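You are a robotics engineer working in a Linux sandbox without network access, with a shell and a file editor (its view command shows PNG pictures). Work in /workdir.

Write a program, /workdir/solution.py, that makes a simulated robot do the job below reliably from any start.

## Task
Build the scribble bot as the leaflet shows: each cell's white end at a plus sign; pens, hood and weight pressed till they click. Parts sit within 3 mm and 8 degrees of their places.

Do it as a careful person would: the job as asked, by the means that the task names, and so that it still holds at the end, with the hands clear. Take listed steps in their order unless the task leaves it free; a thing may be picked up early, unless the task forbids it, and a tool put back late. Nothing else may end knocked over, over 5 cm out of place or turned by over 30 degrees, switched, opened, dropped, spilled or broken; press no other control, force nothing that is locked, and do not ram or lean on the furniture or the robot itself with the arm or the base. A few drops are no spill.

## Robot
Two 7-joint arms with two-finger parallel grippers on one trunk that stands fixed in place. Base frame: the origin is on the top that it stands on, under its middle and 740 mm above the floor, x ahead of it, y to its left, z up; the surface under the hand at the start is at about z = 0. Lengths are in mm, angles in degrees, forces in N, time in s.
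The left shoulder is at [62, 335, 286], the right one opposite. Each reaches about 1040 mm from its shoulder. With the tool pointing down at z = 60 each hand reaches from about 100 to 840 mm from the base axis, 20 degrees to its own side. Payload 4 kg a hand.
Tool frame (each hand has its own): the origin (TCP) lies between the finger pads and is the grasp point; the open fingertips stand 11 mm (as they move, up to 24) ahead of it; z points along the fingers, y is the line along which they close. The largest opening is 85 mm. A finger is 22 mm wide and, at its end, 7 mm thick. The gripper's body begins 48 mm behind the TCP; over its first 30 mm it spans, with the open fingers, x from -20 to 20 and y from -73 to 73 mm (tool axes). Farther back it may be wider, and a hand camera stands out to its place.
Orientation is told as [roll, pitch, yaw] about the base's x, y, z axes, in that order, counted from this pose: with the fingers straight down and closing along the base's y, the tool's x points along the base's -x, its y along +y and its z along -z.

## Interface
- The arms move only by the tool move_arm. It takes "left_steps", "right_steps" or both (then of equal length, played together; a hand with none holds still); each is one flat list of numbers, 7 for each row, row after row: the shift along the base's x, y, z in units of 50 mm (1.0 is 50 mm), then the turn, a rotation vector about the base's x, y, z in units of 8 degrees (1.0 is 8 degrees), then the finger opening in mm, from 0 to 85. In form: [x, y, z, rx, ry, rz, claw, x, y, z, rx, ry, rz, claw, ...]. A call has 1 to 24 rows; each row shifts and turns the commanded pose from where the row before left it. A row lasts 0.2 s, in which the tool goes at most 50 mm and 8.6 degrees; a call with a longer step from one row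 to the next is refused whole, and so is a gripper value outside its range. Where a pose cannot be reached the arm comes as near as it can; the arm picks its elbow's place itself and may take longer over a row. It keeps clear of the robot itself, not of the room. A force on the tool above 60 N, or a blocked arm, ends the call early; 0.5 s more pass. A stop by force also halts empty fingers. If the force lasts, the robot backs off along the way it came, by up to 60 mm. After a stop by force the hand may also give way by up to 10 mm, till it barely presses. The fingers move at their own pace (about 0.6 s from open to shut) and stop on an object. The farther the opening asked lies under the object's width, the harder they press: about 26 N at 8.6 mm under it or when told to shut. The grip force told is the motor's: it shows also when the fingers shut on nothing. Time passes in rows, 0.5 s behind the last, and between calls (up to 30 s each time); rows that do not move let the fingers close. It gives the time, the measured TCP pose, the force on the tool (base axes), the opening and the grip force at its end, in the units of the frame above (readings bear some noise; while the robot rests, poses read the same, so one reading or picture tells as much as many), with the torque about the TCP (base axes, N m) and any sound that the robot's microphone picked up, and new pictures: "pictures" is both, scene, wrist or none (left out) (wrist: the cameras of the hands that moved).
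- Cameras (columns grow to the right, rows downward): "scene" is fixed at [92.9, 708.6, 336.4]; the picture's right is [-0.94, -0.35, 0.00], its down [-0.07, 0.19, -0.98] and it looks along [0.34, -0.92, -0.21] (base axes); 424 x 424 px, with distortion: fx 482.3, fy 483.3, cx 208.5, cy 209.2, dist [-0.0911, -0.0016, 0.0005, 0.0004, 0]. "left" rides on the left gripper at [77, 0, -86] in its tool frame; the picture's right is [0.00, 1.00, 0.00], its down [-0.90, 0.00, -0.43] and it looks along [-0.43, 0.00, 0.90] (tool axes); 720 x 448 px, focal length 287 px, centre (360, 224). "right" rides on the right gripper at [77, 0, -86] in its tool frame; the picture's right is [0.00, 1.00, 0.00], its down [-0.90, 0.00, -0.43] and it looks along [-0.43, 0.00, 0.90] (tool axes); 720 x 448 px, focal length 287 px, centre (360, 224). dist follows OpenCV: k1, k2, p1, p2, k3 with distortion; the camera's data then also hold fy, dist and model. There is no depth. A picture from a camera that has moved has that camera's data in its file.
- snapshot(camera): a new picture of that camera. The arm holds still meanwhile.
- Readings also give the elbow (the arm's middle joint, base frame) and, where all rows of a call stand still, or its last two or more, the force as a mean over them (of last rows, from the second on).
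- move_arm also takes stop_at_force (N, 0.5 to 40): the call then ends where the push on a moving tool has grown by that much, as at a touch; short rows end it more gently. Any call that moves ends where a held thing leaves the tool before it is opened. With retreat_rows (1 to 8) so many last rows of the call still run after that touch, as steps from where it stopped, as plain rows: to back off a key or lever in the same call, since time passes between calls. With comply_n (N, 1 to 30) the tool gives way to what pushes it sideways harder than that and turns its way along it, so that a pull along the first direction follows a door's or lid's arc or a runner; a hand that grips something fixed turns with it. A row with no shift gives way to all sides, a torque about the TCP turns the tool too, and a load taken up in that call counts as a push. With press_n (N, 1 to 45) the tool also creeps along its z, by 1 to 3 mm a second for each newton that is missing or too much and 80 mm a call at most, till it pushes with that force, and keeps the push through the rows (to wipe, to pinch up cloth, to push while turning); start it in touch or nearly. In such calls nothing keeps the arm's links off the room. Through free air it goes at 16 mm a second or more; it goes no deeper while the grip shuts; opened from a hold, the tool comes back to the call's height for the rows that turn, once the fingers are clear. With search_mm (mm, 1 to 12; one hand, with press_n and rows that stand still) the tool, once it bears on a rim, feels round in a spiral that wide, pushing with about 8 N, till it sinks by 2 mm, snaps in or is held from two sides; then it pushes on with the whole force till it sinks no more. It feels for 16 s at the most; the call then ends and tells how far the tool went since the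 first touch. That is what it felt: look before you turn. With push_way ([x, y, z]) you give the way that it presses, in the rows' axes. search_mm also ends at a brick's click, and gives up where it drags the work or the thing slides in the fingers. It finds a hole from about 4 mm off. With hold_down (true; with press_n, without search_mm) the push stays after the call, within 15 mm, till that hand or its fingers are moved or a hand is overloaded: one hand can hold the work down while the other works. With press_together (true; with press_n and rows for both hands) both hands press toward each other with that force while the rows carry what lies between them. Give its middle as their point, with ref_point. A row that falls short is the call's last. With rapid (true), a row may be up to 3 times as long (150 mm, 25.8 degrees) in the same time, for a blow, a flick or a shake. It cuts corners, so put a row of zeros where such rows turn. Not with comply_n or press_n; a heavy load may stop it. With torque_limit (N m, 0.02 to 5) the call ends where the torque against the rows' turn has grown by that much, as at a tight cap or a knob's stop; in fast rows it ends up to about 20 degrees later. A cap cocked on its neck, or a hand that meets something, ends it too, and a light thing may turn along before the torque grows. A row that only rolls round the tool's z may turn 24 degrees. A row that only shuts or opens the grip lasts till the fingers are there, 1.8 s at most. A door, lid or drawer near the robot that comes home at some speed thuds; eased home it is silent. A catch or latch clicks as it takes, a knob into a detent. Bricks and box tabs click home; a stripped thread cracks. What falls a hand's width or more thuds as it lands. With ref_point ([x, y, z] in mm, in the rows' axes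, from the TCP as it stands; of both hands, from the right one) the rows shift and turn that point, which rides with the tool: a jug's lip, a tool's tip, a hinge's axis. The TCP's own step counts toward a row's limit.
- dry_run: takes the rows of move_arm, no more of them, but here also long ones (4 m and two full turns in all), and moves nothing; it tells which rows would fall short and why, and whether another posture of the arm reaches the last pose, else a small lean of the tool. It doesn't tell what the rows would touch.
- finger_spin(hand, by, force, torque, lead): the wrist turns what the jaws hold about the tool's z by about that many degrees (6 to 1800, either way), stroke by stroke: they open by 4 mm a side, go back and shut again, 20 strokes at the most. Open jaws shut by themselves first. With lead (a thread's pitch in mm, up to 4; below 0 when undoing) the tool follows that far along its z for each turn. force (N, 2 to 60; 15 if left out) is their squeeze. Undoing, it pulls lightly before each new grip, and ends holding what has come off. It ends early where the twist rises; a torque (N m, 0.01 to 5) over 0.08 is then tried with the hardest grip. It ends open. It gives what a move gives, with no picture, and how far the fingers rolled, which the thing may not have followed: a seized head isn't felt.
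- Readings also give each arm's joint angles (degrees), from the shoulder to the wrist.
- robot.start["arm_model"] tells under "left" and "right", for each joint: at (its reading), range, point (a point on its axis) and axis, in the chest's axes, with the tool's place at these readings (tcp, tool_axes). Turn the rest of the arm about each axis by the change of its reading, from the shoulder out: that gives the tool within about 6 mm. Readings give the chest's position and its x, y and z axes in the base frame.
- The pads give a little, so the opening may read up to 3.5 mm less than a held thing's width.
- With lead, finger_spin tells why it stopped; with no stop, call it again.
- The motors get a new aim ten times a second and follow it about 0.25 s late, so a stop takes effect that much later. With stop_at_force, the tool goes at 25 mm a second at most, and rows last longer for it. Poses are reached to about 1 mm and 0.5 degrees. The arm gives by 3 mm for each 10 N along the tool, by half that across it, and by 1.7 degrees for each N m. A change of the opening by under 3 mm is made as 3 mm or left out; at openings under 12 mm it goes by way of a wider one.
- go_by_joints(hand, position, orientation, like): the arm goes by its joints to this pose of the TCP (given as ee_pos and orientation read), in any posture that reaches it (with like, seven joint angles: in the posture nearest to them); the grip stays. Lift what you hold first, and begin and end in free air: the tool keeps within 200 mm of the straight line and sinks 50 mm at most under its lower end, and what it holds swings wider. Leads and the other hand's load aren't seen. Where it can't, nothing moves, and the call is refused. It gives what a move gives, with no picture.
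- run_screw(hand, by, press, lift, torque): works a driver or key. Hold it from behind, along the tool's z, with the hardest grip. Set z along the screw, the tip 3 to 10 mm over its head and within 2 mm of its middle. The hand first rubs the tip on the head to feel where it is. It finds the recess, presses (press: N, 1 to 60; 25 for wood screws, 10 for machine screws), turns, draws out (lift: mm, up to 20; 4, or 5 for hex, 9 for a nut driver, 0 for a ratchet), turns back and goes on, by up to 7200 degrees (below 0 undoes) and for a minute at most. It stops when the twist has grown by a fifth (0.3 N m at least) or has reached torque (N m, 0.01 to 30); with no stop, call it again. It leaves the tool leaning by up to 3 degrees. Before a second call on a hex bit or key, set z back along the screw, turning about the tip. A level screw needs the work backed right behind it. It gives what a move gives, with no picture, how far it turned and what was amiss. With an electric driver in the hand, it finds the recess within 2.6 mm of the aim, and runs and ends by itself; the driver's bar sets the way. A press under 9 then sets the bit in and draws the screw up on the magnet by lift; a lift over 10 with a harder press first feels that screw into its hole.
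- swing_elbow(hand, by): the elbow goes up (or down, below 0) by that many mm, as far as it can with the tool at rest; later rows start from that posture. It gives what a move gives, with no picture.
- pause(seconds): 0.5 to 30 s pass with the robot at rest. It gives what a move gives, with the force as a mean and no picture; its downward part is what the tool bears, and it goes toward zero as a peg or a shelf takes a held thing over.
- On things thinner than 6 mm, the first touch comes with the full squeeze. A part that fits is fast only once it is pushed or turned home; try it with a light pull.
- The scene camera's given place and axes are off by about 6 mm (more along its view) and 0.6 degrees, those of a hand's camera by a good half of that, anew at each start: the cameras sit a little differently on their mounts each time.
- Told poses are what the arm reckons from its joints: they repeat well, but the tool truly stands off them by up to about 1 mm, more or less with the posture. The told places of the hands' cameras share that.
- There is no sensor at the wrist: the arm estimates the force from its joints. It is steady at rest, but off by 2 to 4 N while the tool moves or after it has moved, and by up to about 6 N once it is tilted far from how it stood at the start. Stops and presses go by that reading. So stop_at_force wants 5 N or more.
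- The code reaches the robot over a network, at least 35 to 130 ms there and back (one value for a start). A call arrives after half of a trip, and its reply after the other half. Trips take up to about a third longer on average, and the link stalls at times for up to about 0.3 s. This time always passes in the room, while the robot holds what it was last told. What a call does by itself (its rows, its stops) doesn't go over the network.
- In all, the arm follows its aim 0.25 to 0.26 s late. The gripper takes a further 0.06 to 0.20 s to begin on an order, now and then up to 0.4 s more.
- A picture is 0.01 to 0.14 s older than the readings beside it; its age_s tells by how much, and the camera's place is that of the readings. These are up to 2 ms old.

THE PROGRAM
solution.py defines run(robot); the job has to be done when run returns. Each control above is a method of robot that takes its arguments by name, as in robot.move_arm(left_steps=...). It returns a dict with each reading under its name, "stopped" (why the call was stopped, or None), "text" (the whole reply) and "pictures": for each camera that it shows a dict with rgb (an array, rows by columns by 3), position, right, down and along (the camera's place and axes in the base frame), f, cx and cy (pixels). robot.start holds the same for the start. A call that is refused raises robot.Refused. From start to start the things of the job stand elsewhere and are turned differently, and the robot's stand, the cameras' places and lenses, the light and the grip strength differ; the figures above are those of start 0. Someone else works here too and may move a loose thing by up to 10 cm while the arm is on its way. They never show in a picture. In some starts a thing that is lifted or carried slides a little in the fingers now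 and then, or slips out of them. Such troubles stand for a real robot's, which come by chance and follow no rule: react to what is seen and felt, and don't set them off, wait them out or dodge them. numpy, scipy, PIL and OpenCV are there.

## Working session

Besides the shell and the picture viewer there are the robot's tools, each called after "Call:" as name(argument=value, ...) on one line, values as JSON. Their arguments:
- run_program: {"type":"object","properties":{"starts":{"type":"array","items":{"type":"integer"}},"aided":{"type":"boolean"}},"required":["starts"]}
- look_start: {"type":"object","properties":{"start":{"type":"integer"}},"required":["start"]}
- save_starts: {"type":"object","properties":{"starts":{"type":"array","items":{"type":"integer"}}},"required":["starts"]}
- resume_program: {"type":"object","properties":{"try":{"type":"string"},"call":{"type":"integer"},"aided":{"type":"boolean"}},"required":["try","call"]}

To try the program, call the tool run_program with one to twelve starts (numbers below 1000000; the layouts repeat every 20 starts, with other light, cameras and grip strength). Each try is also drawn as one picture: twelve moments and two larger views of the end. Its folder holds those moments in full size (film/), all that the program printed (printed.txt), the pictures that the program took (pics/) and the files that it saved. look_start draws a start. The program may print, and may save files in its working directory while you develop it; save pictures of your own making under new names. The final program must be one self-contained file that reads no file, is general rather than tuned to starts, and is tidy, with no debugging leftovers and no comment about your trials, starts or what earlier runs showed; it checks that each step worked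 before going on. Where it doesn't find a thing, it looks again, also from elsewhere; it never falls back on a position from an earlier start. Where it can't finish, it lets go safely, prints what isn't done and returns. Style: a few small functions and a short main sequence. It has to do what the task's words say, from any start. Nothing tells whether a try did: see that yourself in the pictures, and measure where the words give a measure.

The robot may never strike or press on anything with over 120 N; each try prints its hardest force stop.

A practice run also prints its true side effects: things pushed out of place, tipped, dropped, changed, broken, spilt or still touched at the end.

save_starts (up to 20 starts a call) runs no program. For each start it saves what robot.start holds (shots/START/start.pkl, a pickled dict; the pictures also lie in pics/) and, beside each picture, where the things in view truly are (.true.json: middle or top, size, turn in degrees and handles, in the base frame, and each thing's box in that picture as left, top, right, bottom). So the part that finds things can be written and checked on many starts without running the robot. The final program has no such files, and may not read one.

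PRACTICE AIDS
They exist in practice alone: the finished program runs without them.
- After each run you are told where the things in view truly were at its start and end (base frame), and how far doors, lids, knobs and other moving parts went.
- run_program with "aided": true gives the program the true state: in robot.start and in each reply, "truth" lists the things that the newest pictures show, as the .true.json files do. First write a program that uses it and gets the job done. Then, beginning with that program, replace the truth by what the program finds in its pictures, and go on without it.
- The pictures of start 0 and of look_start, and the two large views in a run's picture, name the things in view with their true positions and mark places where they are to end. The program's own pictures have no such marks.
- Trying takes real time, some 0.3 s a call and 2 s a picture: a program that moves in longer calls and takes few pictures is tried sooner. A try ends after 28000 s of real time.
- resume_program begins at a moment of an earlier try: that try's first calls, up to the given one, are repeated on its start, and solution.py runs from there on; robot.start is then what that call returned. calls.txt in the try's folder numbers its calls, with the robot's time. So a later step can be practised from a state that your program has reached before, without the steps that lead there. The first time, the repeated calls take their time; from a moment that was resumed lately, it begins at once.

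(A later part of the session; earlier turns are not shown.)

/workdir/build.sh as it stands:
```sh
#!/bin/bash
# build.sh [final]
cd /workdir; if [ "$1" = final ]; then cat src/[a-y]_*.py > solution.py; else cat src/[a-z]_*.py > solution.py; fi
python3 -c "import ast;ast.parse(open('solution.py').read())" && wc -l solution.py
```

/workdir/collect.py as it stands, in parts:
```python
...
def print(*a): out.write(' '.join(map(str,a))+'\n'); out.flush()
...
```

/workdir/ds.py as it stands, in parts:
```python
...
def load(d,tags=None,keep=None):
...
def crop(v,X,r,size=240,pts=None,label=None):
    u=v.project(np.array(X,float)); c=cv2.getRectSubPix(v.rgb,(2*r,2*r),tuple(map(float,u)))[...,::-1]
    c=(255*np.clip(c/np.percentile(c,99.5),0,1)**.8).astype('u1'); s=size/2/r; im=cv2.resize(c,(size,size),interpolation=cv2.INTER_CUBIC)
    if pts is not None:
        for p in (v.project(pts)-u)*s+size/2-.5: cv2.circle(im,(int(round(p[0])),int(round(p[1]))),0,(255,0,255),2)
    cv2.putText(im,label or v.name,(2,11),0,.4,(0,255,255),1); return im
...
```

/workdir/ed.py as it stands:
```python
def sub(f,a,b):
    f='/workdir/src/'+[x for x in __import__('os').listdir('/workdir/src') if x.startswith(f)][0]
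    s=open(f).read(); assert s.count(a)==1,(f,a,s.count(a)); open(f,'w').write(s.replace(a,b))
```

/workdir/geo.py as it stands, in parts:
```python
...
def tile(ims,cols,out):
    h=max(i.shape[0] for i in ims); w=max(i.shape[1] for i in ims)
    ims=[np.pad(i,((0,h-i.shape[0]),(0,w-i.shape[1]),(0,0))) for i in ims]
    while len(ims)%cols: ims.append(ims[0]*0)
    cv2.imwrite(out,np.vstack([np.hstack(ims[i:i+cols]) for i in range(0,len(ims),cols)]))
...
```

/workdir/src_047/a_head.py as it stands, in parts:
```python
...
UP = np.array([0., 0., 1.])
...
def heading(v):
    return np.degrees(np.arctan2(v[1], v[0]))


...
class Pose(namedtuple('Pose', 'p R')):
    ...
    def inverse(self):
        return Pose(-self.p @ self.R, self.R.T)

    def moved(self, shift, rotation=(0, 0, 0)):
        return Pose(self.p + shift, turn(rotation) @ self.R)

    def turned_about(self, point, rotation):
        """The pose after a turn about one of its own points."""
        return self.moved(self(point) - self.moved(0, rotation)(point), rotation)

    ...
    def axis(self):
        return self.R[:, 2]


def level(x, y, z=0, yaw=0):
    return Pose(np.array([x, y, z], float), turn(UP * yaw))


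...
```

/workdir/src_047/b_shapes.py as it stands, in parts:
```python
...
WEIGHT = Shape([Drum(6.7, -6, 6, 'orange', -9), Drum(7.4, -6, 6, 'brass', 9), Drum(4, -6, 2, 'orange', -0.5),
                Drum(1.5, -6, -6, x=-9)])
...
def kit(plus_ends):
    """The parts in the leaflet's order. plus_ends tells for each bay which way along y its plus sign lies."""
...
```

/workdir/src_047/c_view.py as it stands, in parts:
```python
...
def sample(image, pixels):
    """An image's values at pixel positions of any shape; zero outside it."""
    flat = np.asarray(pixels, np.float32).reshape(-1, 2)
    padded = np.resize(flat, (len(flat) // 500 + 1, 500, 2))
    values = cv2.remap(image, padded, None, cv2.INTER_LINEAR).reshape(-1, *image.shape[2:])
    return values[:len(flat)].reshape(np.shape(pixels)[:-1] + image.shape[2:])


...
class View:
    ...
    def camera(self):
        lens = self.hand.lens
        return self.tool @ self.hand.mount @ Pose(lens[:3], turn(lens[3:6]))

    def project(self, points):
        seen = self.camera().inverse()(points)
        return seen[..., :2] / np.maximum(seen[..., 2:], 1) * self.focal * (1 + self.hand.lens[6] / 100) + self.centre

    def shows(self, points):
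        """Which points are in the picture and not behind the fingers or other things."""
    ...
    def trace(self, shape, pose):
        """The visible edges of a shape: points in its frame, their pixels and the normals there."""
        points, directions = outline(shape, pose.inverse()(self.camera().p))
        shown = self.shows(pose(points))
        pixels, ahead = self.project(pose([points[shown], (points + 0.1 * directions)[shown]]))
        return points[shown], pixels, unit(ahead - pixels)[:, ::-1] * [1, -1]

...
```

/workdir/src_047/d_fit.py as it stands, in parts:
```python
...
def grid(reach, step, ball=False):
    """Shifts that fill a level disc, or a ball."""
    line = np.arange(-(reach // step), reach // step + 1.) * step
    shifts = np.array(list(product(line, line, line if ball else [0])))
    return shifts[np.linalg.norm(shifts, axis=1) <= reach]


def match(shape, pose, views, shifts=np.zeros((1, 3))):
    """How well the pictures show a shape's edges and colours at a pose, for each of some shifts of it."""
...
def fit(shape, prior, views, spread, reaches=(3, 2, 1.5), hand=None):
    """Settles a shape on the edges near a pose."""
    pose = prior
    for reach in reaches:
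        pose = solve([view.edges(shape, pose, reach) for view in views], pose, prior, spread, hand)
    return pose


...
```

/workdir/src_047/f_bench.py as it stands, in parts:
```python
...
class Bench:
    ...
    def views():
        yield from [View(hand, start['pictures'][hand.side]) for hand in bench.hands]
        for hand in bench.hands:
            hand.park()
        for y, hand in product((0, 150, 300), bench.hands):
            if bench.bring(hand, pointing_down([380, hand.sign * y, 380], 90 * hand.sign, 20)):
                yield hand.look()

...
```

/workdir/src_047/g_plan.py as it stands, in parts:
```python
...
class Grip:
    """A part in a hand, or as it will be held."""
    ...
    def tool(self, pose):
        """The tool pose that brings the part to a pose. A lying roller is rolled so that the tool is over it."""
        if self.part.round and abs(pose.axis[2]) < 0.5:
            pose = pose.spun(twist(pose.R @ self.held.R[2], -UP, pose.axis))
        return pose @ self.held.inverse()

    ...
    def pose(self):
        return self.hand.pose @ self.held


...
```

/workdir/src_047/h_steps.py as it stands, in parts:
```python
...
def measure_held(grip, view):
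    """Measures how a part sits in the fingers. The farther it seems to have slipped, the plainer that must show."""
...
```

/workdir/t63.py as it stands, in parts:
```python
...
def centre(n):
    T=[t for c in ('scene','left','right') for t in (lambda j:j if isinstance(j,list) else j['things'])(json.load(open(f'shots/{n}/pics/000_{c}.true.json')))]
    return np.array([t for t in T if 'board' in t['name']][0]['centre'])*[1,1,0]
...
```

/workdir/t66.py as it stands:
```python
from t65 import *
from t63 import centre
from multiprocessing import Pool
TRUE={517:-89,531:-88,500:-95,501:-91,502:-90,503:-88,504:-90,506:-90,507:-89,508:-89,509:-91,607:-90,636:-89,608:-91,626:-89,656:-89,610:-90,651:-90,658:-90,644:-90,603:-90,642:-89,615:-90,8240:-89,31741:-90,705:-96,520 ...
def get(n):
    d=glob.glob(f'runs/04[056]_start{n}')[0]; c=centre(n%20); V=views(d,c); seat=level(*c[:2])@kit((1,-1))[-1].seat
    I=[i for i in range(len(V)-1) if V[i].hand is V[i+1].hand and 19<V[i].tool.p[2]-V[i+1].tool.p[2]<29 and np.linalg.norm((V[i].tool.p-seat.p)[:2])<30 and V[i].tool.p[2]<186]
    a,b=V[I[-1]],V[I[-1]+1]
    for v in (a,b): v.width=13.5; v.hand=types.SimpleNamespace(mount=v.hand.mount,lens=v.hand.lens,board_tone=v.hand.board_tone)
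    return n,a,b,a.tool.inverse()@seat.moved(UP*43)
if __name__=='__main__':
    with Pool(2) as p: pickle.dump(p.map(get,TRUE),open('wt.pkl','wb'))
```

Call:
run_program(starts=[7300,7305,7310,7317,7302,7304,7307,7309,7311,7314,7315,7316])

```text
start 7300: the program ran to its end; ended at 1069 s after 645 calls; force stops 0; side effects: none; picture: runs/047_start7300/film.png
truly, at the start (base frame, mm): round cell middle [300.0, 177.0, 19.0], turned 159.0 degrees; round cell middle [261.0, 22.0, 19.0], turned -129.0 degrees; shaker motor middle [405.0, -245.0, 41.0], turned -164.0 degrees; red felt pen middle [385.0, 215.0, 57.0], turned -90.0 degrees; blue felt pen middle [385.0, 160.0, 57.0], turned -90.0 degrees; green felt pen middle [385.0, 105.0, 57.0], turned -90.0 degrees; motor hood middle [380.0, -348.0, 29.0], turned 31.0 degrees; wobble weight middle [255.0, -282.0, 18.0], turned 150.0 degrees; bot deck middle [330.0, -57.0, 71.0], turned -90.0 degrees; bot leaflet middle [595.0, -71.0, 133.0], turned -90.0 degrees; blue project board middle [330.0, -50.0, 31.0], turned -90.0 degrees; blue club t-shirt middle [620.0, -462.0, 37.0], its own corners (two of the hem, then the upper outer ends) [[632.0, -530.0, 2.0], [602.0, -485.0, 2.0], [610.0, -352.0, 1.0], [683.0, -476.0, 5.0]], the middle of its top edge [627.0, -425.0, 56.0], 17% lying open
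truly, at the end (base frame, mm): round cell middle [347.0, -19.0, 69.0], turned 90.0 degrees; round cell middle [314.0, -19.0, 69.0], turned -90.0 degrees; red felt pen middle [282.0, -2.0, 59.0], turned -74.0 degrees; blue felt pen middle [378.0, -2.0, 59.0], turned -103.0 degrees; green felt pen middle [330.0, -112.0, 59.0], turned -118.0 degrees; motor hood middle [330.0, -72.0, 93.0], turned 52.0 degrees; wobble weight middle [331.0, -82.0, 118.0], turned -90.0 degrees; bot deck middle [330.0, -57.0, 71.0], turned -90.0 degrees; blue project board middle [330.0, -50.0, 31.0], turned -90.0 degrees; green club t-shirt middle [619.0, 360.0, 35.0], its own corners (two of the hem, then the upper outer ends) [[538.0, 365.0, 2.0], [614.0, 383.0, 1.0], [635.0, 262.0, 1.0], [558.0, 433.0, 3.0]], the middle of its top edge [711.0, 308.0, 2.0], 17% lying open; bot leaflet middle [595.0, -71.0, 133.0], turned -90.0 degrees
The scribble bot is built.

start 7305: the program ran to its end; ended at 1117 s after 648 calls; force stops 0; side effects: none; picture: runs/047_start7305/film.png
truly, at the start (base frame, mm): round cell middle [153.0, 282.0, 19.0], turned -74.0 degrees; round cell middle [151.0, 182.0, 19.0], turned 24.0 degrees; shaker motor middle [395.0, 84.0, 41.0], turned -68.0 degrees; red felt pen middle [335.0, 315.0, 57.0], turned -90.0 degrees; blue felt pen middle [335.0, 260.0, 57.0], turned -90.0 degrees; green felt pen middle [335.0, 205.0, 57.0], turned -90.0 degrees; motor hood middle [418.0, -214.0, 29.0], turned 45.0 degrees; wobble weight middle [224.0, -43.0, 18.0], turned 31.0 degrees; bot deck middle [280.0, 43.0, 71.0], turned -90.0 degrees; bot leaflet middle [557.0, 63.0, 133.0], turned -93.0 degrees; blue project board middle [280.0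, 50.0, 31.0], turned -90.0 degrees; green club t-shirt middle [569.0, 460.0, 35.0], its own corners (two of the hem, then the upper outer ends) [[488.0, 465.0, 2.0], [564.0, 483.0, 1.0], [585.0, 362.0, 1.0], [508.0, 533.0, 3.0]], the middle of its top edge [661.0, 408.0, 2.0], 17% lying open
truly, at the end (base frame, mm): round cell middle [297.0, 82.0, 69.0], turned 90.0 degrees; round cell middle [264.0, 82.0, 69.0], turned -89.0 degrees; red felt pen middle [232.0, 97.0, 59.0], turned 106.0 degrees; blue felt pen middle [328.0, 98.0, 59.0], turned -89.0 degrees; green felt pen middle [281.0, -12.0, 59.0], turned 31.0 degrees; motor hood middle [280.0, 28.0, 93.0], turned -121.0 degrees; wobble weight middle [281.0, 18.0, 118.0], turned -89.0 degrees; bot deck middle [280.0, 43.0, 71.0], turned -90.0 degrees; blue club t-shirt middle [570.0, -362.0, 37.0], its own corners (two of the hem, then the upper outer ends) [[582.0, -430.0, 2.0], [552.0, -385.0, 2.0], [560.0, -252.0, 1.0], [633.0, -376.0, 5.0]], the middle of its top edge [577.0, -325.0, 56.0], 17% lying open; blue project board middle [280.0, 50.0, 31.0], turned -90.0 degrees; bot leaflet middle [557.0, 63.0, 133.0], turned -93.0 degrees
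The scribble bot is built.

start 7310: the program ran to its end; ended at 1444 s after 822 calls; force stops 0; side effects: none; picture: runs/047_start7310/film.png
truly, at the start (base frame, mm): round cell middle [421.0, 275.0, 19.0], turned 104.0 degrees; round cell middle [257.0, 187.0, 19.0], turned 47.0 degrees; shaker motor middle [427.0, -116.0, 41.0], turned 76.0 degrees; red felt pen middle [385.0, 265.0, 57.0], turned -90.0 degrees; blue felt pen middle [385.0, 210.0, 57.0], turned -90.0 degrees; green felt pen middle [385.0, 155.0, 57.0], turned -90.0 degrees; motor hood middle [339.0, -273.0, 29.0], turned -99.0 degrees; wobble weight middle [164.0, -160.0, 7.0], turned 105.0 degrees; bot deck middle [330.0, -7.0, 71.0], turned -90.0 degrees; bot leaflet middle [604.0, 45.0, 133.0], turned -89.0 degrees; blue project board middle [330.0, 0.0, 31.0], turned -90.0 degrees
truly, at the end (base frame, mm): round cell middle [314.0, 32.0, 69.0], turned -91.0 degrees; round cell middle [346.0, 32.0, 69.0], turned 90.0 degrees; red felt pen middle [282.0, 49.0, 59.0], turned -137.0 degrees; blue felt pen middle [378.0, 48.0, 59.0], turned -124.0 degrees; green felt pen middle [330.0, -62.0, 59.0], turned 76.0 degrees; motor hood middle [330.0, -22.0, 93.0], turned 82.0 degrees; wobble weight middle [330.0, -31.0, 118.0], turned -90.0 degrees; bot deck middle [330.0, -6.0, 71.0], turned -90.0 degrees; blue project board middle [330.0, 0.0, 31.0], turned -90.0 degrees; green club t-shirt middle [619.0, 410.0, 35.0], its own corners (two of the hem, then the upper outer ends) [[538.0, 415.0, 2.0], [614.0, 433.0, 1.0], [635.0, 312.0, 1.0], [558.0, 483.0, 3.0]], the middle of its top edge [710.0, 358.0, 2.0], 17% lying open; bot leaflet middle [604.0, 45.0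, 133.0], turned -89.0 degrees
The red pen slipped from the fingers.
The weight slipped from the fingers.
The scribble bot is built.

start 7317: the program ran to its end; ended at 1271 s after 685 calls; force stops 0; side effects: none; picture: runs/047_start7317/film.png
truly, at the start (base frame, mm): round cell middle [196.0, 214.0, 19.0], turned 111.0 degrees; round cell middle [187.0, 131.0, 19.0], turned 178.0 degrees; shaker motor middle [382.0, 53.0, 41.0], turned 42.0 degrees; red felt pen middle [335.0, 215.0, 57.0], turned -90.0 degrees; blue felt pen middle [335.0, 160.0, 57.0], turned -90.0 degrees; green felt pen middle [335.0, 105.0, 57.0], turned -90.0 degrees; motor hood middle [185.0, -222.0, 29.0], turned 18.0 degrees; wobble weight middle [446.0, -298.0, 7.0], turned 93.0 degrees; bot leaflet middle [550.0, -50.0, 133.0], turned -90.0 degrees; bot deck middle [280.0, -57.0, 71.0], turned -90.0 degrees; blue project board middle [280.0, -50.0, 31.0], turned -90.0 degrees; green club t-shirt middle [569.0, 360.0, 35.0], its own corners (two of the hem, then the upper outer ends) [[488.0, 365.0, 2.0], [564.0, 383.0, 1.0], [585.0, 262.0, 1.0], [508.0, 433.0, 3.0]], the middle of its top edge [661.0, 308.0, 2.0], 17% lying open
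truly, at the end (base frame, mm): round cell middle [265.0, -19.0, 69.0], turned -90.0 degrees; round cell middle [297.0, -18.0, 69.0], turned 90.0 degrees; shaker motor middle [281.0, -72.0, 91.0], turned 109.0 degrees; red felt pen middle [232.0, -2.0, 59.0], turned -77.0 degrees; blue felt pen middle [328.0, -2.0, 59.0], turned 30.0 degrees; green felt pen middle [280.0, -112.0, 59.0], turned -59.0 degrees; motor hood middle [280.0, -72.0, 93.0], turned 3.0 degrees; wobble weight middle [281.0, -81.0, 118.0], turned -90.0 degrees; bot deck middle [280.0, -57.0, 71.0], turned -90.0 degrees; green club t-shirt middle [569.0, 360.0, 35.0], its own corners (two of the hem, then the upper outer ends) [[488.0, 365.0, 2.0], [564.0, 383.0, 1.0], [585.0, 262.0, 1.0], [508.0, 433.0, 3.0]], the middle of its top edge [661.0, 308.0, 2.0], 17% lying open; blue project board middle [280.0, -50.0, 31.0], turned -90.0 degrees; bot leaflet middle [550.0, -50.0, 133.0], turned -90.0 degrees
The scribble bot is built.

start 7302: the program ran to its end; ended at 1279 s after 745 calls; force stops 0; side effects: none; picture: runs/047_start7302/film.png
truly, at the start (base frame, mm): round cell middle [420.0, 232.0, 19.0], turned -75.0 degrees; round cell middle [231.0, 190.0, 19.0], turned 121.0 degrees; shaker motor middle [466.0, -119.0, 41.0], turned -151.0 degrees; red felt pen middle [385.0, 265.0, 57.0], turned -90.0 degrees; blue felt pen middle [385.0, 210.0, 57.0], turned -90.0 degrees; green felt pen middle [385.0, 155.0, 57.0], turned -90.0 degrees; motor hood middle [456.0, -267.0, 29.0], turned -68.0 degrees; wobble weight middle [204.0, -33.0, 18.0], turned 44.0 degrees; bot deck middle [330.0, -7.0, 71.0], turned -90.0 degrees; bot leaflet middle [607.0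, -4.0, 133.0], turned -93.0 degrees; blue project board middle [330.0, 0.0, 31.0], turned -90.0 degrees; blue club t-shirt middle [620.0, -412.0, 37.0], its own corners (two of the hem, then the upper outer ends) [[632.0, -479.0, 2.0], [602.0, -435.0, 2.0], [611.0, -302.0, 1.0], [684.0, -426.0, 5.0]], the middle of its top edge [627.0, -375.0, 56.0], 17% lying open
truly, at the end (base frame, mm): round cell middle [314.0, 32.0, 69.0], turned -90.0 degrees; round cell middle [346.0, 32.0, 69.0], turned 90.0 degrees; red felt pen middle [282.0, 48.0, 59.0], turned -134.0 degrees; blue felt pen middle [378.0, 48.0, 59.0], turned 61.0 degrees; green felt pen middle [330.0, -62.0, 59.0], turned 166.0 degrees; motor hood middle [330.0, -22.0, 93.0], turned 23.0 degrees; wobble weight middle [331.0, -32.0, 118.0], turned -89.0 degrees; bot deck middle [330.0, -7.0, 71.0], turned -90.0 degrees; blue project board middle [330.0, 0.0, 31.0], turned -90.0 degrees; blue club t-shirt middle [620.0, -412.0, 37.0], its own corners (two of the hem, then the upper outer ends) [[632.0, -479.0, 2.0], [602.0, -435.0, 2.0], [611.0, -302.0, 1.0], [684.0, -426.0, 5.0]], the middle of its top edge [627.0, -375.0, 56.0], 17% lying open; bot leaflet middle [607.0, -4.0, 133.0], turned -93.0 degrees
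The scribble bot is built.

start 7304: the program ran to its end; ended at 1321 s after 701 calls; force stops 0; side effects: none; picture: runs/047_start7304/film.png
truly, at the start (base frame, mm): round cell middle [275.0, 255.0, 19.0], turned -90.0 degrees; round cell middle [197.0, 237.0, 19.0], turned 118.0 degrees; shaker motor middle [349.0, -143.0, 41.0], turned -81.0 degrees; red felt pen middle [385.0, 265.0, 57.0], turned -90.0 degrees; blue felt pen middle [385.0, 210.0, 57.0], turned -90.0 degrees; green felt pen middle [385.0, 155.0, 57.0], turned -90.0 degrees; motor hood middle [291.0, -260.0, 29.0], turned 76.0 degrees; wobble weight middle [247.0, 27.0, 18.0], turned -94.0 degrees; bot deck middle [330.0, -7.0, 71.0], turned -90.0 degrees; bot leaflet middle [600.0, 0.0, 133.0], turned -90.0 degrees; blue project board middle [330.0, 0.0, 31.0], turned -90.0 degrees; green club t-shirt middle [619.0, 410.0, 35.0], its own corners (two of the hem, then the upper outer ends) [[538.0, 415.0, 2.0], [614.0, 433.0, 1.0], [635.0, 312.0, 1.0], [558.0, 483.0, 3.0]], the middle of its top edge [711.0, 358.0, 2.0], 17% lying open
truly, at the end (base frame, mm): round cell middle [347.0, 32.0, 69.0], turned 90.0 degrees; round cell middle [315.0, 32.0, 69.0], turned -90.0 degrees; red felt pen middle [282.0, 48.0, 59.0], turned 29.0 degrees; blue felt pen middle [378.0, 48.0, 59.0], turned 61.0 degrees; green felt pen middle [330.0, -62.0, 59.0], turned 135.0 degrees; motor hood middle [330.0, -22.0, 93.0], turned -120.0 degrees; wobble weight middle [330.0, -31.0, 118.0], turned -90.0 degrees; bot deck middle [330.0, -7.0, 71.0], turned -90.0 degrees; blue project board middle [330.0, 0.0, 31.0], turned -90.0 degrees; green club t-shirt middle [619.0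, 410.0, 35.0], its own corners (two of the hem, then the upper outer ends) [[538.0, 415.0, 2.0], [614.0, 433.0, 1.0], [635.0, 312.0, 1.0], [558.0, 483.0, 3.0]], the middle of its top edge [711.0, 358.0, 2.0], 17% lying open; bot leaflet middle [600.0, 0.0, 133.0], turned -90.0 degrees
The scribble bot is built.

start 7307: the program ran to its end; ended at 1517 s after 859 calls; force stops 0; side effects: none; picture: runs/047_start7307/film.png
truly, at the start (base frame, mm): round cell middle [240.0, 317.0, 19.0], turned 131.0 degrees; round cell middle [212.0, 240.0, 19.0], turned -162.0 degrees; shaker motor middle [464.0, -144.0, 41.0], turned 37.0 degrees; red felt pen middle [385.0, 315.0, 57.0], turned -90.0 degrees; blue felt pen middle [385.0, 260.0, 57.0], turned -90.0 degrees; green felt pen middle [385.0, 205.0, 57.0], turned -90.0 degrees; motor hood middle [145.0, -145.0, 20.0], turned -90.0 degrees; wobble weight middle [270.0, -239.0, 18.0], turned -117.0 degrees; bot deck middle [330.0, 43.0, 71.0], turned -90.0 degrees; green club t-shirt middle [619.0, 460.0, 35.0], its own corners (two of the hem, then the upper outer ends) [[538.0, 465.0, 2.0], [614.0, 483.0, 1.0], [635.0, 362.0, 1.0], [558.0, 533.0, 3.0]], the middle of its top edge [710.0, 408.0, 2.0], 17% lying open; blue project board middle [330.0, 50.0, 31.0], turned -90.0 degrees; bot leaflet middle [607.0, 30.0, 133.0], turned -90.0 degrees
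truly, at the end (base frame, mm): round cell middle [346.0, 83.0, 69.0], turned 91.0 degrees; round cell middle [314.0, 82.0, 69.0], turned -90.0 degrees; red felt pen middle [282.0, 98.0, 59.0], turned 73.0 degrees; blue felt pen middle [378.0, 98.0, 59.0], turned -179.0 degrees; green felt pen middle [331.0, -12.0, 59.0], turned 165.0 degrees; motor hood middle [330.0, 28.0, 93.0], turned -88.0 degrees; wobble weight middle [331.0, 19.0, 118.0], turned -90.0 degrees; bot deck middle [330.0, 43.0, 71.0], turned -90.0 degrees; blue project board middle [330.0, 50.0, 31.0], turned -90.0 degrees; blue club t-shirt middle [620.0, -362.0, 37.0], its own corners (two of the hem, then the upper outer ends) [[632.0, -429.0, 2.0], [602.0, -385.0, 2.0], [611.0, -252.0, 1.0], [683.0, -376.0, 5.0]], the middle of its top edge [627.0, -325.0, 56.0], 17% lying open; bot leaflet middle [607.0, 30.0, 133.0], turned -90.0 degrees
The scribble bot is built.

start 7309: the program ran to its end; ended at 1211 s after 690 calls; force stops 0; side effects: none; picture: runs/047_start7309/film.png
truly, at the start (base frame, mm): round cell middle [239.0, 251.0, 19.0], turned -64.0 degrees; round cell middle [249.0, 136.0, 19.0], turned -86.0 degrees; shaker motor middle [284.0, -134.0, 41.0], turned -34.0 degrees; red felt pen middle [385.0, 265.0, 57.0], turned -90.0 degrees; blue felt pen middle [385.0, 210.0, 57.0], turned -90.0 degrees; green felt pen middle [385.0, 155.0, 57.0], turned -90.0 degrees; motor hood middle [144.0, -203.0, 20.0], turned 88.0 degrees; wobble weight middle [209.0, -137.0, 18.0], turned 2.0 degrees; bot deck middle [330.0, -7.0, 71.0], turned -90.0 degrees; bot leaflet middle [606.0, -5.0, 133.0], turned -87.0 degrees; blue project board middle [330.0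, 0.0, 31.0], turned -90.0 degrees; green club t-shirt middle [619.0, 410.0, 35.0], its own corners (two of the hem, then the upper outer ends) [[538.0, 415.0, 2.0], [614.0, 433.0, 1.0], [635.0, 312.0, 1.0], [558.0, 483.0, 3.0]], the middle of its top edge [710.0, 358.0, 2.0], 17% lying open
truly, at the end (base frame, mm): round cell middle [314.0, 32.0, 69.0], turned -90.0 degrees; round cell middle [346.0, 33.0, 69.0], turned 91.0 degrees; shaker motor middle [331.0, -21.0, 91.0], turned -119.0 degrees; red felt pen middle [282.0, 48.0, 59.0], turned 62.0 degrees; blue felt pen middle [378.0, 49.0, 59.0], turned 164.0 degrees; green felt pen middle [330.0, -62.0, 59.0], turned 45.0 degrees; motor hood middle [330.0, -22.0, 93.0], turned 86.0 degrees; wobble weight middle [331.0, -31.0, 118.0], turned -90.0 degrees; bot deck middle [330.0, -7.0, 71.0], turned -90.0 degrees; blue project board middle [330.0, 0.0, 31.0], turned -90.0 degrees; green club t-shirt middle [619.0, 410.0, 35.0], its own corners (two of the hem, then the upper outer ends) [[538.0, 415.0, 2.0], [614.0, 433.0, 1.0], [635.0, 312.0, 1.0], [558.0, 483.0, 3.0]], the middle of its top edge [710.0, 358.0, 2.0], 17% lying open; bot leaflet middle [606.0, -5.0, 133.0], turned -87.0 degrees
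The scribble bot is built.

start 7311: the program ran to its end; ended at 1198 s after 694 calls; force stops 0; side effects: none; picture: runs/047_start7311/film.png
truly, at the start (base frame, mm): round cell middle [229.0, 169.0, 19.0], turned 39.0 degrees; round cell middle [202.0, 68.0, 19.0], turned 58.0 degrees; shaker motor middle [511.0, -176.0, 14.0], turned 101.0 degrees; red felt pen middle [385.0, 265.0, 57.0], turned -90.0 degrees; blue felt pen middle [385.0, 210.0, 57.0], turned -90.0 degrees; green felt pen middle [385.0, 155.0, 57.0], turned -90.0 degrees; motor hood middle [213.0, -31.0, 29.0], turned 134.0 degrees; wobble weight middle [457.0, -253.0, 18.0], turned -32.0 degrees; bot deck middle [330.0, -7.0, 71.0], turned -90.0 degrees; bot leaflet middle [607.0, 61.0, 133.0], turned -87.0 degrees; blue project board middle [330.0, 0.0, 31.0], turned -90.0 degrees; blue club t-shirt middle [620.0, -412.0, 37.0], its own corners (two of the hem, then the upper outer ends) [[632.0, -479.0, 2.0], [602.0, -435.0, 2.0], [611.0, -302.0, 1.0], [684.0, -426.0, 5.0]], the middle of its top edge [627.0, -375.0, 56.0], 17% lying open; green club t-shirt middle [619.0, 410.0, 35.0], its own corners (two of the hem, then the upper outer ends) [[538.0, 415.0, 2.0], [614.0, 433.0, 1.0], [635.0, 312.0, 1.0], [558.0, 483.0, 3.0]], the middle of its top edge [710.0, 358.0, 2.0], 17% lying open
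truly, at the end (base frame, mm): round cell middle [347.0, 32.0, 69.0], turned 89.0 degrees; round cell middle [314.0, 32.0, 69.0], turned -90.0 degrees; shaker motor middle [330.0, -22.0, 91.0], turned 89.0 degrees; red felt pen middle [282.0, 48.0, 59.0], turned 164.0 degrees; blue felt pen middle [378.0, 48.0, 59.0], turned -120.0 degrees; green felt pen middle [330.0, -62.0, 59.0], turned 136.0 degrees; motor hood middle [330.0, -22.0, 93.0], turned -47.0 degrees; wobble weight middle [330.0, -31.0, 118.0], turned -91.0 degrees; bot deck middle [330.0, -7.0, 71.0], turned -90.0 degrees; blue project board middle [330.0, 0.0, 31.0], turned -90.0 degrees; green club t-shirt middle [619.0, 410.0, 35.0], its own corners (two of the hem, then the upper outer ends) [[538.0, 415.0, 2.0], [614.0, 433.0, 1.0], [635.0, 312.0, 1.0], [558.0, 483.0, 3.0]], the middle of its top edge [710.0, 358.0, 2.0], 17% lying open; bot leaflet middle [607.0, 61.0, 133.0], turned -87.0 degrees
The scribble bot is built.

start 7314: the program ran to its end; ended at 1842 s after 972 calls; force stops 0; side effects: none; picture: runs/047_start7314/film.png
truly, at the start (base frame, mm): round cell middle [373.0, 220.0, 19.0], turned -109.0 degrees; round cell middle [309.0, 197.0, 19.0], turned -86.0 degrees; shaker motor middle [260.0, -186.0, 41.0], turned 62.0 degrees; red felt pen middle [335.0, 215.0, 57.0], turned -90.0 degrees; blue felt pen middle [335.0, 160.0, 57.0], turned -90.0 degrees; green felt pen middle [335.0, 105.0, 57.0], turned -90.0 degrees; motor hood middle [150.0, -267.0, 29.0], turned 82.0 degrees; wobble weight middle [205.0, -2.0, 18.0], turned 119.0 degrees; bot leaflet middle [550.0, -56.0, 133.0], turned -90.0 degrees; bot deck middle [280.0, -57.0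, 71.0], turned -90.0 degrees; blue project board middle [280.0, -50.0, 31.0], turned -90.0 degrees; blue club t-shirt middle [570.0, -462.0, 37.0], its own corners (two of the hem, then the upper outer ends) [[583.0, -529.0, 2.0], [552.0, -485.0, 2.0], [561.0, -352.0, 1.0], [634.0, -476.0, 5.0]], the middle of its top edge [577.0, -425.0, 56.0], 17% lying open
truly, at the end (base frame, mm): round cell middle [264.0, -19.0, 69.0], turned -91.0 degrees; round cell middle [297.0, -18.0, 69.0], turned 90.0 degrees; red felt pen middle [232.0, -2.0, 59.0], turned 73.0 degrees; blue felt pen middle [328.0, -2.0, 59.0], turned 91.0 degrees; green felt pen middle [280.0, -112.0, 59.0], turned 61.0 degrees; motor hood middle [280.0, -72.0, 93.0], turned 110.0 degrees; wobble weight middle [281.0, -82.0, 118.0], turned -90.0 degrees; bot deck middle [280.0, -57.0, 71.0], turned -90.0 degrees; green club t-shirt middle [569.0, 360.0, 35.0], its own corners (two of the hem, then the upper outer ends) [[488.0, 365.0, 2.0], [564.0, 383.0, 1.0], [585.0, 262.0, 1.0], [508.0, 433.0, 3.0]], the middle of its top edge [660.0, 308.0, 2.0], 17% lying open; blue project board middle [280.0, -50.0, 31.0], turned -90.0 degrees; bot leaflet middle [550.0, -56.0, 133.0], turned -90.0 degrees
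The scribble bot is built.

start 7315: the program ran to its end; ended at 1341 s after 756 calls; force stops 0; side effects: none; picture: runs/047_start7315/film.png
truly, at the start (base frame, mm): round cell middle [92.0, 41.0, 7.0], turned -57.0 degrees; round cell middle [199.0, 4.0, 19.0], turned 57.0 degrees; shaker motor middle [309.0, -251.0, 41.0], turned 62.0 degrees; red felt pen middle [385.0, 165.0, 57.0], turned -90.0 degrees; blue felt pen middle [385.0, 110.0, 57.0], turned -90.0 degrees; green felt pen middle [385.0, 55.0, 57.0], turned -90.0 degrees; motor hood middle [441.0, -368.0, 29.0], turned 132.0 degrees; wobble weight middle [267.0, -356.0, 18.0], turned 55.0 degrees; bot leaflet middle [594.0, -49.0, 133.0], turned -90.0 degrees; bot deck middle [330.0, -107.0, 71.0], turned -90.0 degrees; blue club t-shirt middle [620.0, -512.0, 37.0], its own corners (two of the hem, then the upper outer ends) [[633.0, -579.0, 2.0], [602.0, -535.0, 2.0], [611.0, -402.0, 1.0], [684.0, -526.0, 5.0]], the middle of its top edge [627.0, -475.0, 56.0], 17% lying open; green club t-shirt middle [619.0, 310.0, 35.0], its own corners (two of the hem, then the upper outer ends) [[538.0, 315.0, 2.0], [614.0, 333.0, 1.0], [635.0, 212.0, 1.0], [558.0, 383.0, 3.0]], the middle of its top edge [711.0, 258.0, 2.0], 17% lying open; blue project board middle [330.0, -100.0, 31.0], turned -90.0 degrees
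truly, at the end (base frame, mm): round cell middle [315.0, -68.0, 69.0], turned -90.0 degrees; round cell middle [347.0, -68.0, 69.0], turned 90.0 degrees; shaker motor middle [330.0, -122.0, 91.0], turned -5.0 degrees; red felt pen middle [282.0, -51.0, 59.0], turned 66.0 degrees; blue felt pen middle [378.0, -52.0, 59.0], turned -14.0 degrees; green felt pen middle [330.0, -162.0, 59.0], turned 149.0 degrees; motor hood middle [330.0, -122.0, 93.0], turned -71.0 degrees; wobble weight middle [329.0, -131.0, 118.0], turned -97.0 degrees; bot deck middle [330.0, -106.0, 71.0], turned -90.0 degrees; blue project board middle [330.0, -100.0, 31.0], turned -90.0 degrees; green club t-shirt middle [619.0, 310.0, 35.0], its own corners (two of the hem, then the upper outer ends) [[538.0, 315.0, 2.0], [614.0, 333.0, 1.0], [635.0, 212.0, 1.0], [558.0, 383.0, 3.0]], the middle of its top edge [711.0, 258.0, 2.0], 17% lying open; bot leaflet middle [594.0, -49.0, 133.0], turned -90.0 degrees
The scribble bot is built.

start 7316: the program ran to its end; ended at 1601 s after 895 calls; force stops 0; side effects: none; picture: runs/047_start7316/film.png
truly, at the start (base frame, mm): round cell middle [225.0, 305.0, 19.0], turned -90.0 degrees; round cell middle [162.0, 289.0, 19.0], turned -125.0 degrees; shaker motor middle [269.0, 162.0, 41.0], turned 77.0 degrees; red felt pen middle [335.0, 315.0, 57.0], turned -90.0 degrees; blue felt pen middle [335.0, 260.0, 57.0], turned -90.0 degrees; green felt pen middle [335.0, 205.0, 57.0], turned -90.0 degrees; motor hood middle [364.0, -286.0, 23.0], turned -52.0 degrees; wobble weight middle [195.0, 28.0, 18.0], turned 120.0 degrees; bot deck middle [280.0, 43.0, 71.0], turned -90.0 degrees; bot leaflet middle [555.0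, 84.0, 133.0], turned -93.0 degrees; blue project board middle [280.0, 50.0, 31.0], turned -90.0 degrees; green club t-shirt middle [569.0, 460.0, 35.0], its own corners (two of the hem, then the upper outer ends) [[488.0, 465.0, 2.0], [564.0, 483.0, 1.0], [585.0, 362.0, 1.0], [508.0, 533.0, 3.0]], the middle of its top edge [660.0, 408.0, 2.0], 17% lying open
truly, at the end (base frame, mm): round cell middle [264.0, 81.0, 69.0], turned -90.0 degrees; round cell middle [296.0, 82.0, 69.0], turned 90.0 degrees; shaker motor middle [281.0, 28.0, 91.0], turned 113.0 degrees; red felt pen middle [232.0, 98.0, 59.0], turned -41.0 degrees; blue felt pen middle [328.0, 98.0, 59.0], turned -105.0 degrees; green felt pen middle [281.0, -12.0, 59.0], turned -104.0 degrees; motor hood middle [280.0, 28.0, 93.0], turned 103.0 degrees; wobble weight middle [281.0, 18.0, 118.0], turned -91.0 degrees; bot deck middle [280.0, 43.0, 71.0], turned -90.0 degrees; blue club t-shirt middle [570.0, -362.0, 37.0], its own corners (two of the hem, then the upper outer ends) [[582.0, -429.0, 2.0], [552.0, -385.0, 2.0], [561.0, -252.0, 1.0], [633.0, -376.0, 5.0]], the middle of its top edge [577.0, -325.0, 56.0], 17% lying open; blue project board middle [280.0, 50.0, 31.0], turned -90.0 degrees; bot leaflet middle [555.0, 84.0, 133.0], turned -93.0 degrees
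The red pen slipped from the fingers.
The red pen slipped from the fingers.
The scribble bot is built.
```

```bash
cd /workdir; cat > t71.py <<'E'
from t66 import *
n=7315; d=f'runs/047_start{n}'; c=centre(n%20); V=views(d,c); part=kit((1,-1))[-1]; seat=level(*c[:2])@part.seat
for v in V[-9:]: print(v.name,v.tool.p,'%.1f'%heading(v.tool.R[:,1]),v.tool.axis)
I=[i for i in range(len(V)-12,len(V)-1) if V[i].hand is V[i+1].hand and 17<V[i].tool.p[2]-V[i+1].tool.p[2]<29 and np.linalg.norm((V[i].tool.p-seat.p)[:2])<30 and V[i].tool.p[2]<186]
a,b=V[I[-1]],V[I[-1]+1]
for v in (a,b): v.width=13.5; v.hand=types.SimpleNamespace(mount=v.hand.mount,lens=v.hand.lens,board_tone=v.hand.board_tone)
h=a.tool.inverse()@seat.moved(UP*43); pickle.dump((n,a,b,h),open('wt7315.pkl','wb'))
g=Grip(None,part,part.holds[0],h,9); ims=[]
for v in (a,b):
    measure_held(g,v); P=v.tool@g.held
    print('est yaw %.1f'%heading(P.R[:,0]),P.axis,g.held([-9,0,0]),[round(float(match(WEIGHT,v.tool@g.held.turned_about(np.array([-9,0,0.]),t*g.held.axis),[v],grid(1.5,.5)).max()),2) for t in range(-12,13,2)])
    ims+=[crop(v,P.p,42,280),crop(v,P.p,42,280,P(v.trace(WEIGHT,P)[0]))]
tile(ims,4)
E
python3 t71.py; k=$(grep -n snapshot runs/047_start7315/calls.txt | tail -7 | head -1 | cut -d: -f1); sed -n "$k,+32p" runs/047_start7315/calls.txt | awk '{printf "%s:%s:%s ", $1,$2,$4}'
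```

```text
741_right [ 351.59 -344.28  100.03] 29.7 [-0. -0. -1.]
748_right [ 263.79 -358.72   89.64] 144.1 [-0.15 -0.21 -0.97]
763_right [ 330.4  -127.89  182.3 ] 0.1 [-0.    0.26 -0.97]
766_right [ 329.64 -125.17  159.66] 0.6 [-0.    0.22 -0.98]
776_right [ 332.29 -129.67  190.41] 110.1 [-0.  0. -1.]
782_right [ 327.54 -131.64  190.32] -69.9 [-0.  0. -1.]
795_right [ 256.61 -166.31  199.97] 30.0 [-0.  0. -1.]
802_right [ 424.76 -129.47  199.82] 150.0 [ 0.  0. -1.]
808_right [308.34  -3.11 200.27] -90.2 [ 0.  0. -1.]
est yaw -90.3 [ 0.   -0.04  1.  ] [-0.59  0.14 21.9 ] [0.72, 0.76, 0.79, 0.8, 0.79, 0.79, 0.79, 0.78, 0.74, 0.67, 0.62, 0.57, 0.57]
est yaw -96.8 [ 0.01 -0.01  1.  ] [-0.78  0.2  21.92] [0.54, 0.6, 0.63, 0.69, 0.76, 0.78, 0.82, 0.8, 0.8, 0.79, 0.78, 0.75, 0.68]
711:1264.3:snapshot 712:1265.3:move_arm 713:1266.5:pause 714:1266.6:snapshot 715:1267.6:move_arm 716:1269.2:move_arm 717:1270.7:move_arm 718:1272.3:move_arm 719:1273.5:move_arm 720:1279.3:go_by_joints 721:1279.4:dry_run 722:1280.9:move_arm 723:1282.1:pause 724:1282.2:snapshot 725:1283.4:move_arm 726:1293.3:go_by_joints 727:1293.4:dry_run 728:1294.5:move_arm 729:1295.6:pause 730:1295.7:snapshot 731:1296.9:move_arm 732:1298.2:go_by_joints 733:1298.3:dry_run 734:1299.3:move_arm 735:1302.0:move_arm 736:1303.4:move_arm 737:1304.9:move_arm 738:1306.1:move_arm 739:1311.4:go_by_joints 740:1311.6:dry_run 741:1312.7:move_arm 742:1313.9:pause 743:1314.0:snapshot 
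```

View /workdir/v/a.png

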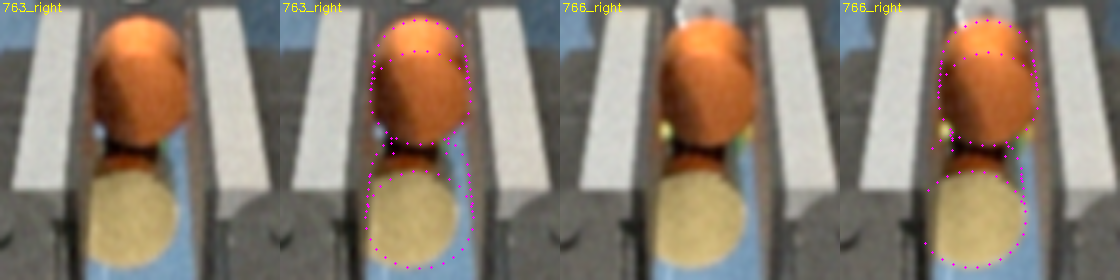

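```bash
cd /workdir && grep -n "^def disc" -A4 src/b_shapes.py; cat > t72.py <<'E'
from t66 import *
import ds
TRUE[7315]=-97
D=[d for d in pickle.load(open('wt.pkl','rb')) if d[0]!=509]+[pickle.load(open('wt7315.pkl','rb'))]; part=kit((1,-1))[-1]
def blotchy(shape,pose,view):
    tot=0
    for drum in shape.drums[:2]:
        z=drum.high if pose.axis@(view.camera().p-pose.p)>0 else drum.low
        pts=pose(grid(drum.radius-.5,.8)+[drum.x,drum.y,z]); pts=pts[view.shows(pts)]
        if len(pts)<20: continue
        t=sample(view.tones,view.project(pts))[:,:2]; tot+=(np.linalg.norm(t-np.median(t,0),axis=1)>.2).mean()
    return tot
def make(narrow,k,margin=.01,doubt=.003):
    def twisted(shape,pose,point,views):
        v=copy(views[0]); v.width-=narrow; w=copy(views[0]); w.width-=5
        twists=np.arange(-16,17,2); poses=[pose.turned_about(point,by*pose.axis) for by in twists]
        B=lambda p:k*blotchy(shape,p,w) if k else 0
        best=np.argmax([match(shape,p,[v],grid(1.5,.5)).max()-B(p) for p in poses]-doubt*abs(twists))
        other=fit(shape,poses[best],[v],(1.5,.3,.5,.5,2,3))
        return other if match(shape,other,[v])[0]-B(other)>match(shape,pose,[v])[0]-B(pose)+margin else pose
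    return twisted
def test(cfg):
    ds.twisted=make(*cfg); E=[]; H=[]
    for n,a,b,h in D:
        t0=heading((b.tool@h).R[:,0])-TRUE[n]; e=[]
        for t in (0,-t0+7,-t0-7):
            g=Grip(None,part,part.holds[0],h.turned_about(np.array([-9,0,0.]),t*h.axis),9); measure_held(g,b)
            e.append(heading((b.tool@g.held).R[:,0])-TRUE[n])
        E.append(e)
    E=np.array(E); return f'{cfg} rms {np.sqrt((E**2).mean(0))} >4: {(abs(E)>4).sum(0)} max {abs(E).max(0)} '+str([(d[0],np.round(e).astype(int).tolist()) for d,e in zip(D,E) if abs(e).max()>4])
if __name__=='__main__':
    with Pool(2) as p:
        for r in p.imap(test,[(0,0),(5,0),(0,.6),(5,.6),(7,0),(7,.6)]): print(r,flush=True)
E
time timeout 400 python3 t72.py
```

```text
13:def disc(x, y, radius, z, spacing=3):
14-    return circle(radius, spacing) * radius + [x, y, z]
15-
16-
17-def slab(x, y, half_x, half_y, z):
(0, 0) rms [1.13 1.88 1.51] >4: [0 2 1] max [3.55 7.85 6.79] [(705, [0, 5, 0]), (88817, [-4, 8, -7])]
(5, 0) rms [1.14 1.78 1.51] >4: [0 1 1] max [3.45 7.85 6.79] [(88817, [-3, 8, -7])]
(0, 0.6) rms [1.32 1.68 1.51] >4: [1 1 1] max [4.28 7.85 6.79] [(31741, [-4, 1, 1]), (88817, [-4, 8, -7])]
(5, 0.6) rms [1.42 1.71 1.5 ] >4: [1 1 1] max [5.17 7.85 6.79] [(31741, [-5, -3, 1]), (88817, [-3, 8, -7])]
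(7, 0) rms [1.14 1.83 1.77] >4: [0 1 1] max [3.58 7.33 6.79] [(88817, [-4, 7, -7])]
(7, 0.6) rms [1.41 1.83 1.73] >4: [1 1 1] max [5.05 7.33 6.79] [(31741, [-5, -2, 1]), (88817, [-4, 7, -7])]
real	0m56.164s
user	1m48.750s
sys	0m0.580s
```

```bash
cd /workdir && cat > t73.py <<'E'
from t72 import *
S=[d for d in D if d[0] in (500,705,7315,607,31741,608,531,656,640013)]
def test2(cfg):
    ds.twisted=make(*cfg); rng=np.random.default_rng(0); out=[]
    for n,a,b,h in S:
        e=[]
        for k in range(6):
            g=Grip(None,part,part.holds[0],h.turned_about(np.array([-9,0,0.]),rng.normal(0,[.5,2,1])).moved(rng.normal(0,[.8,.3,.4])),9)
            for v in (a,b): measure_held(g,v); e.append(heading((b.tool@g.held).R[:,0])-TRUE[n])
        e=np.array(e).reshape(-1,2); out.append((n,*(abs(e)>3.5).sum(0).tolist(),round(float(abs(e[:,1]).max()),1)))
    return f'{cfg} first {sum(o[1] for o in out)} final {sum(o[2] for o in out)} '+str([o for o in out if o[1]+o[2]])
if __name__=='__main__':
    with Pool(2) as p:
        for r in p.imap(test2,[(0,0),(5,0),(7,0),(5,.6),(5,.3),(5,0,0,.001),(0,0,0,.001),(5,.3,0,.001)]): print(r,flush=True)
E
time timeout 400 python3 t73.py
```

```text
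(0, 0) first 9 final 6 [(705, 3, 2, 6.5), (7315, 6, 4, 7.3)]
(5, 0) first 0 final 0 []
(7, 0) first 0 final 0 []
(5, 0.6) first 0 final 0 []
(5, 0.3) first 0 final 0 []
(5, 0, 0, 0.001) first 0 final 0 []
(0, 0, 0, 0.001) first 6 final 4 [(705, 2, 1, 5.6), (7315, 4, 3, 6.8)]
(5, 0.3, 0, 0.001) first 0 final 0 []
real	1m19.628s
user	2m34.911s
sys	0m0.425s
```

```bash
cd /workdir && python3 - <<'E'
from ed import sub
sub('h','''def twisted(shape, pose, point, views):
    """A held shape's pose, twisted about its axis at a point if the pictures show it better so."""
    twists = np.arange(-16, 17, 2)
''','''def twisted(shape, pose, point, view):
    """A held shape's pose, twisted about its axis at a point if a picture shows it better so."""
    views, twists = [copy(view)], np.arange(-16, 17, 2)
    views[0].width -= 5  # or the pads' edges would pass for the shape's sides
''')
sub('h','twisted(shape, grip.held, point, views)','twisted(shape, grip.held, point, views[0])')
E
cat > t74.py <<'E'
from t72 import *
E=[]
for n,a,b,h in D:
    g=Grip(None,part,part.holds[0],h,9); measure_held(g,a); measure_held(g,b); E.append((n,round(float(heading((b.tool@g.held).R[:,0])-TRUE[n]),1)))
print([e for e in E if abs(e[1])>1.5 or e[0] in (500,705,7315)],np.std([e for _,e in E]))
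E
python3 t74.py && ./build.sh final && awk 'length>120' solution.py | wc -l && cp solution.py solution_048.py && rm -rf src_048 && cp -r src src_048 && diff solution_047.py solution.py
```

```text
[(531, -2.2), (500, 1.3), (504, 2.3), (656, -2.1), (705, 0.5), (88817, -3.5), (7315, 0.2)] 1.2058361482085909
1318 solution.py
0
1113,1115c1113,1116
< def twisted(shape, pose, point, views):
<     """A held shape's pose, twisted about its axis at a point if the pictures show it better so."""
<     twists = np.arange(-16, 17, 2)
---
> def twisted(shape, pose, point, view):
>     """A held shape's pose, twisted about its axis at a point if a picture shows it better so."""
>     views, twists = [copy(view)], np.arange(-16, 17, 2)
>     views[0].width -= 5  # or the pads' edges would pass for the shape's sides
1137c1138
<         grip.held = twisted(shape, grip.held, point, views)
---
>         grip.held = twisted(shape, grip.held, point, views[0])
```

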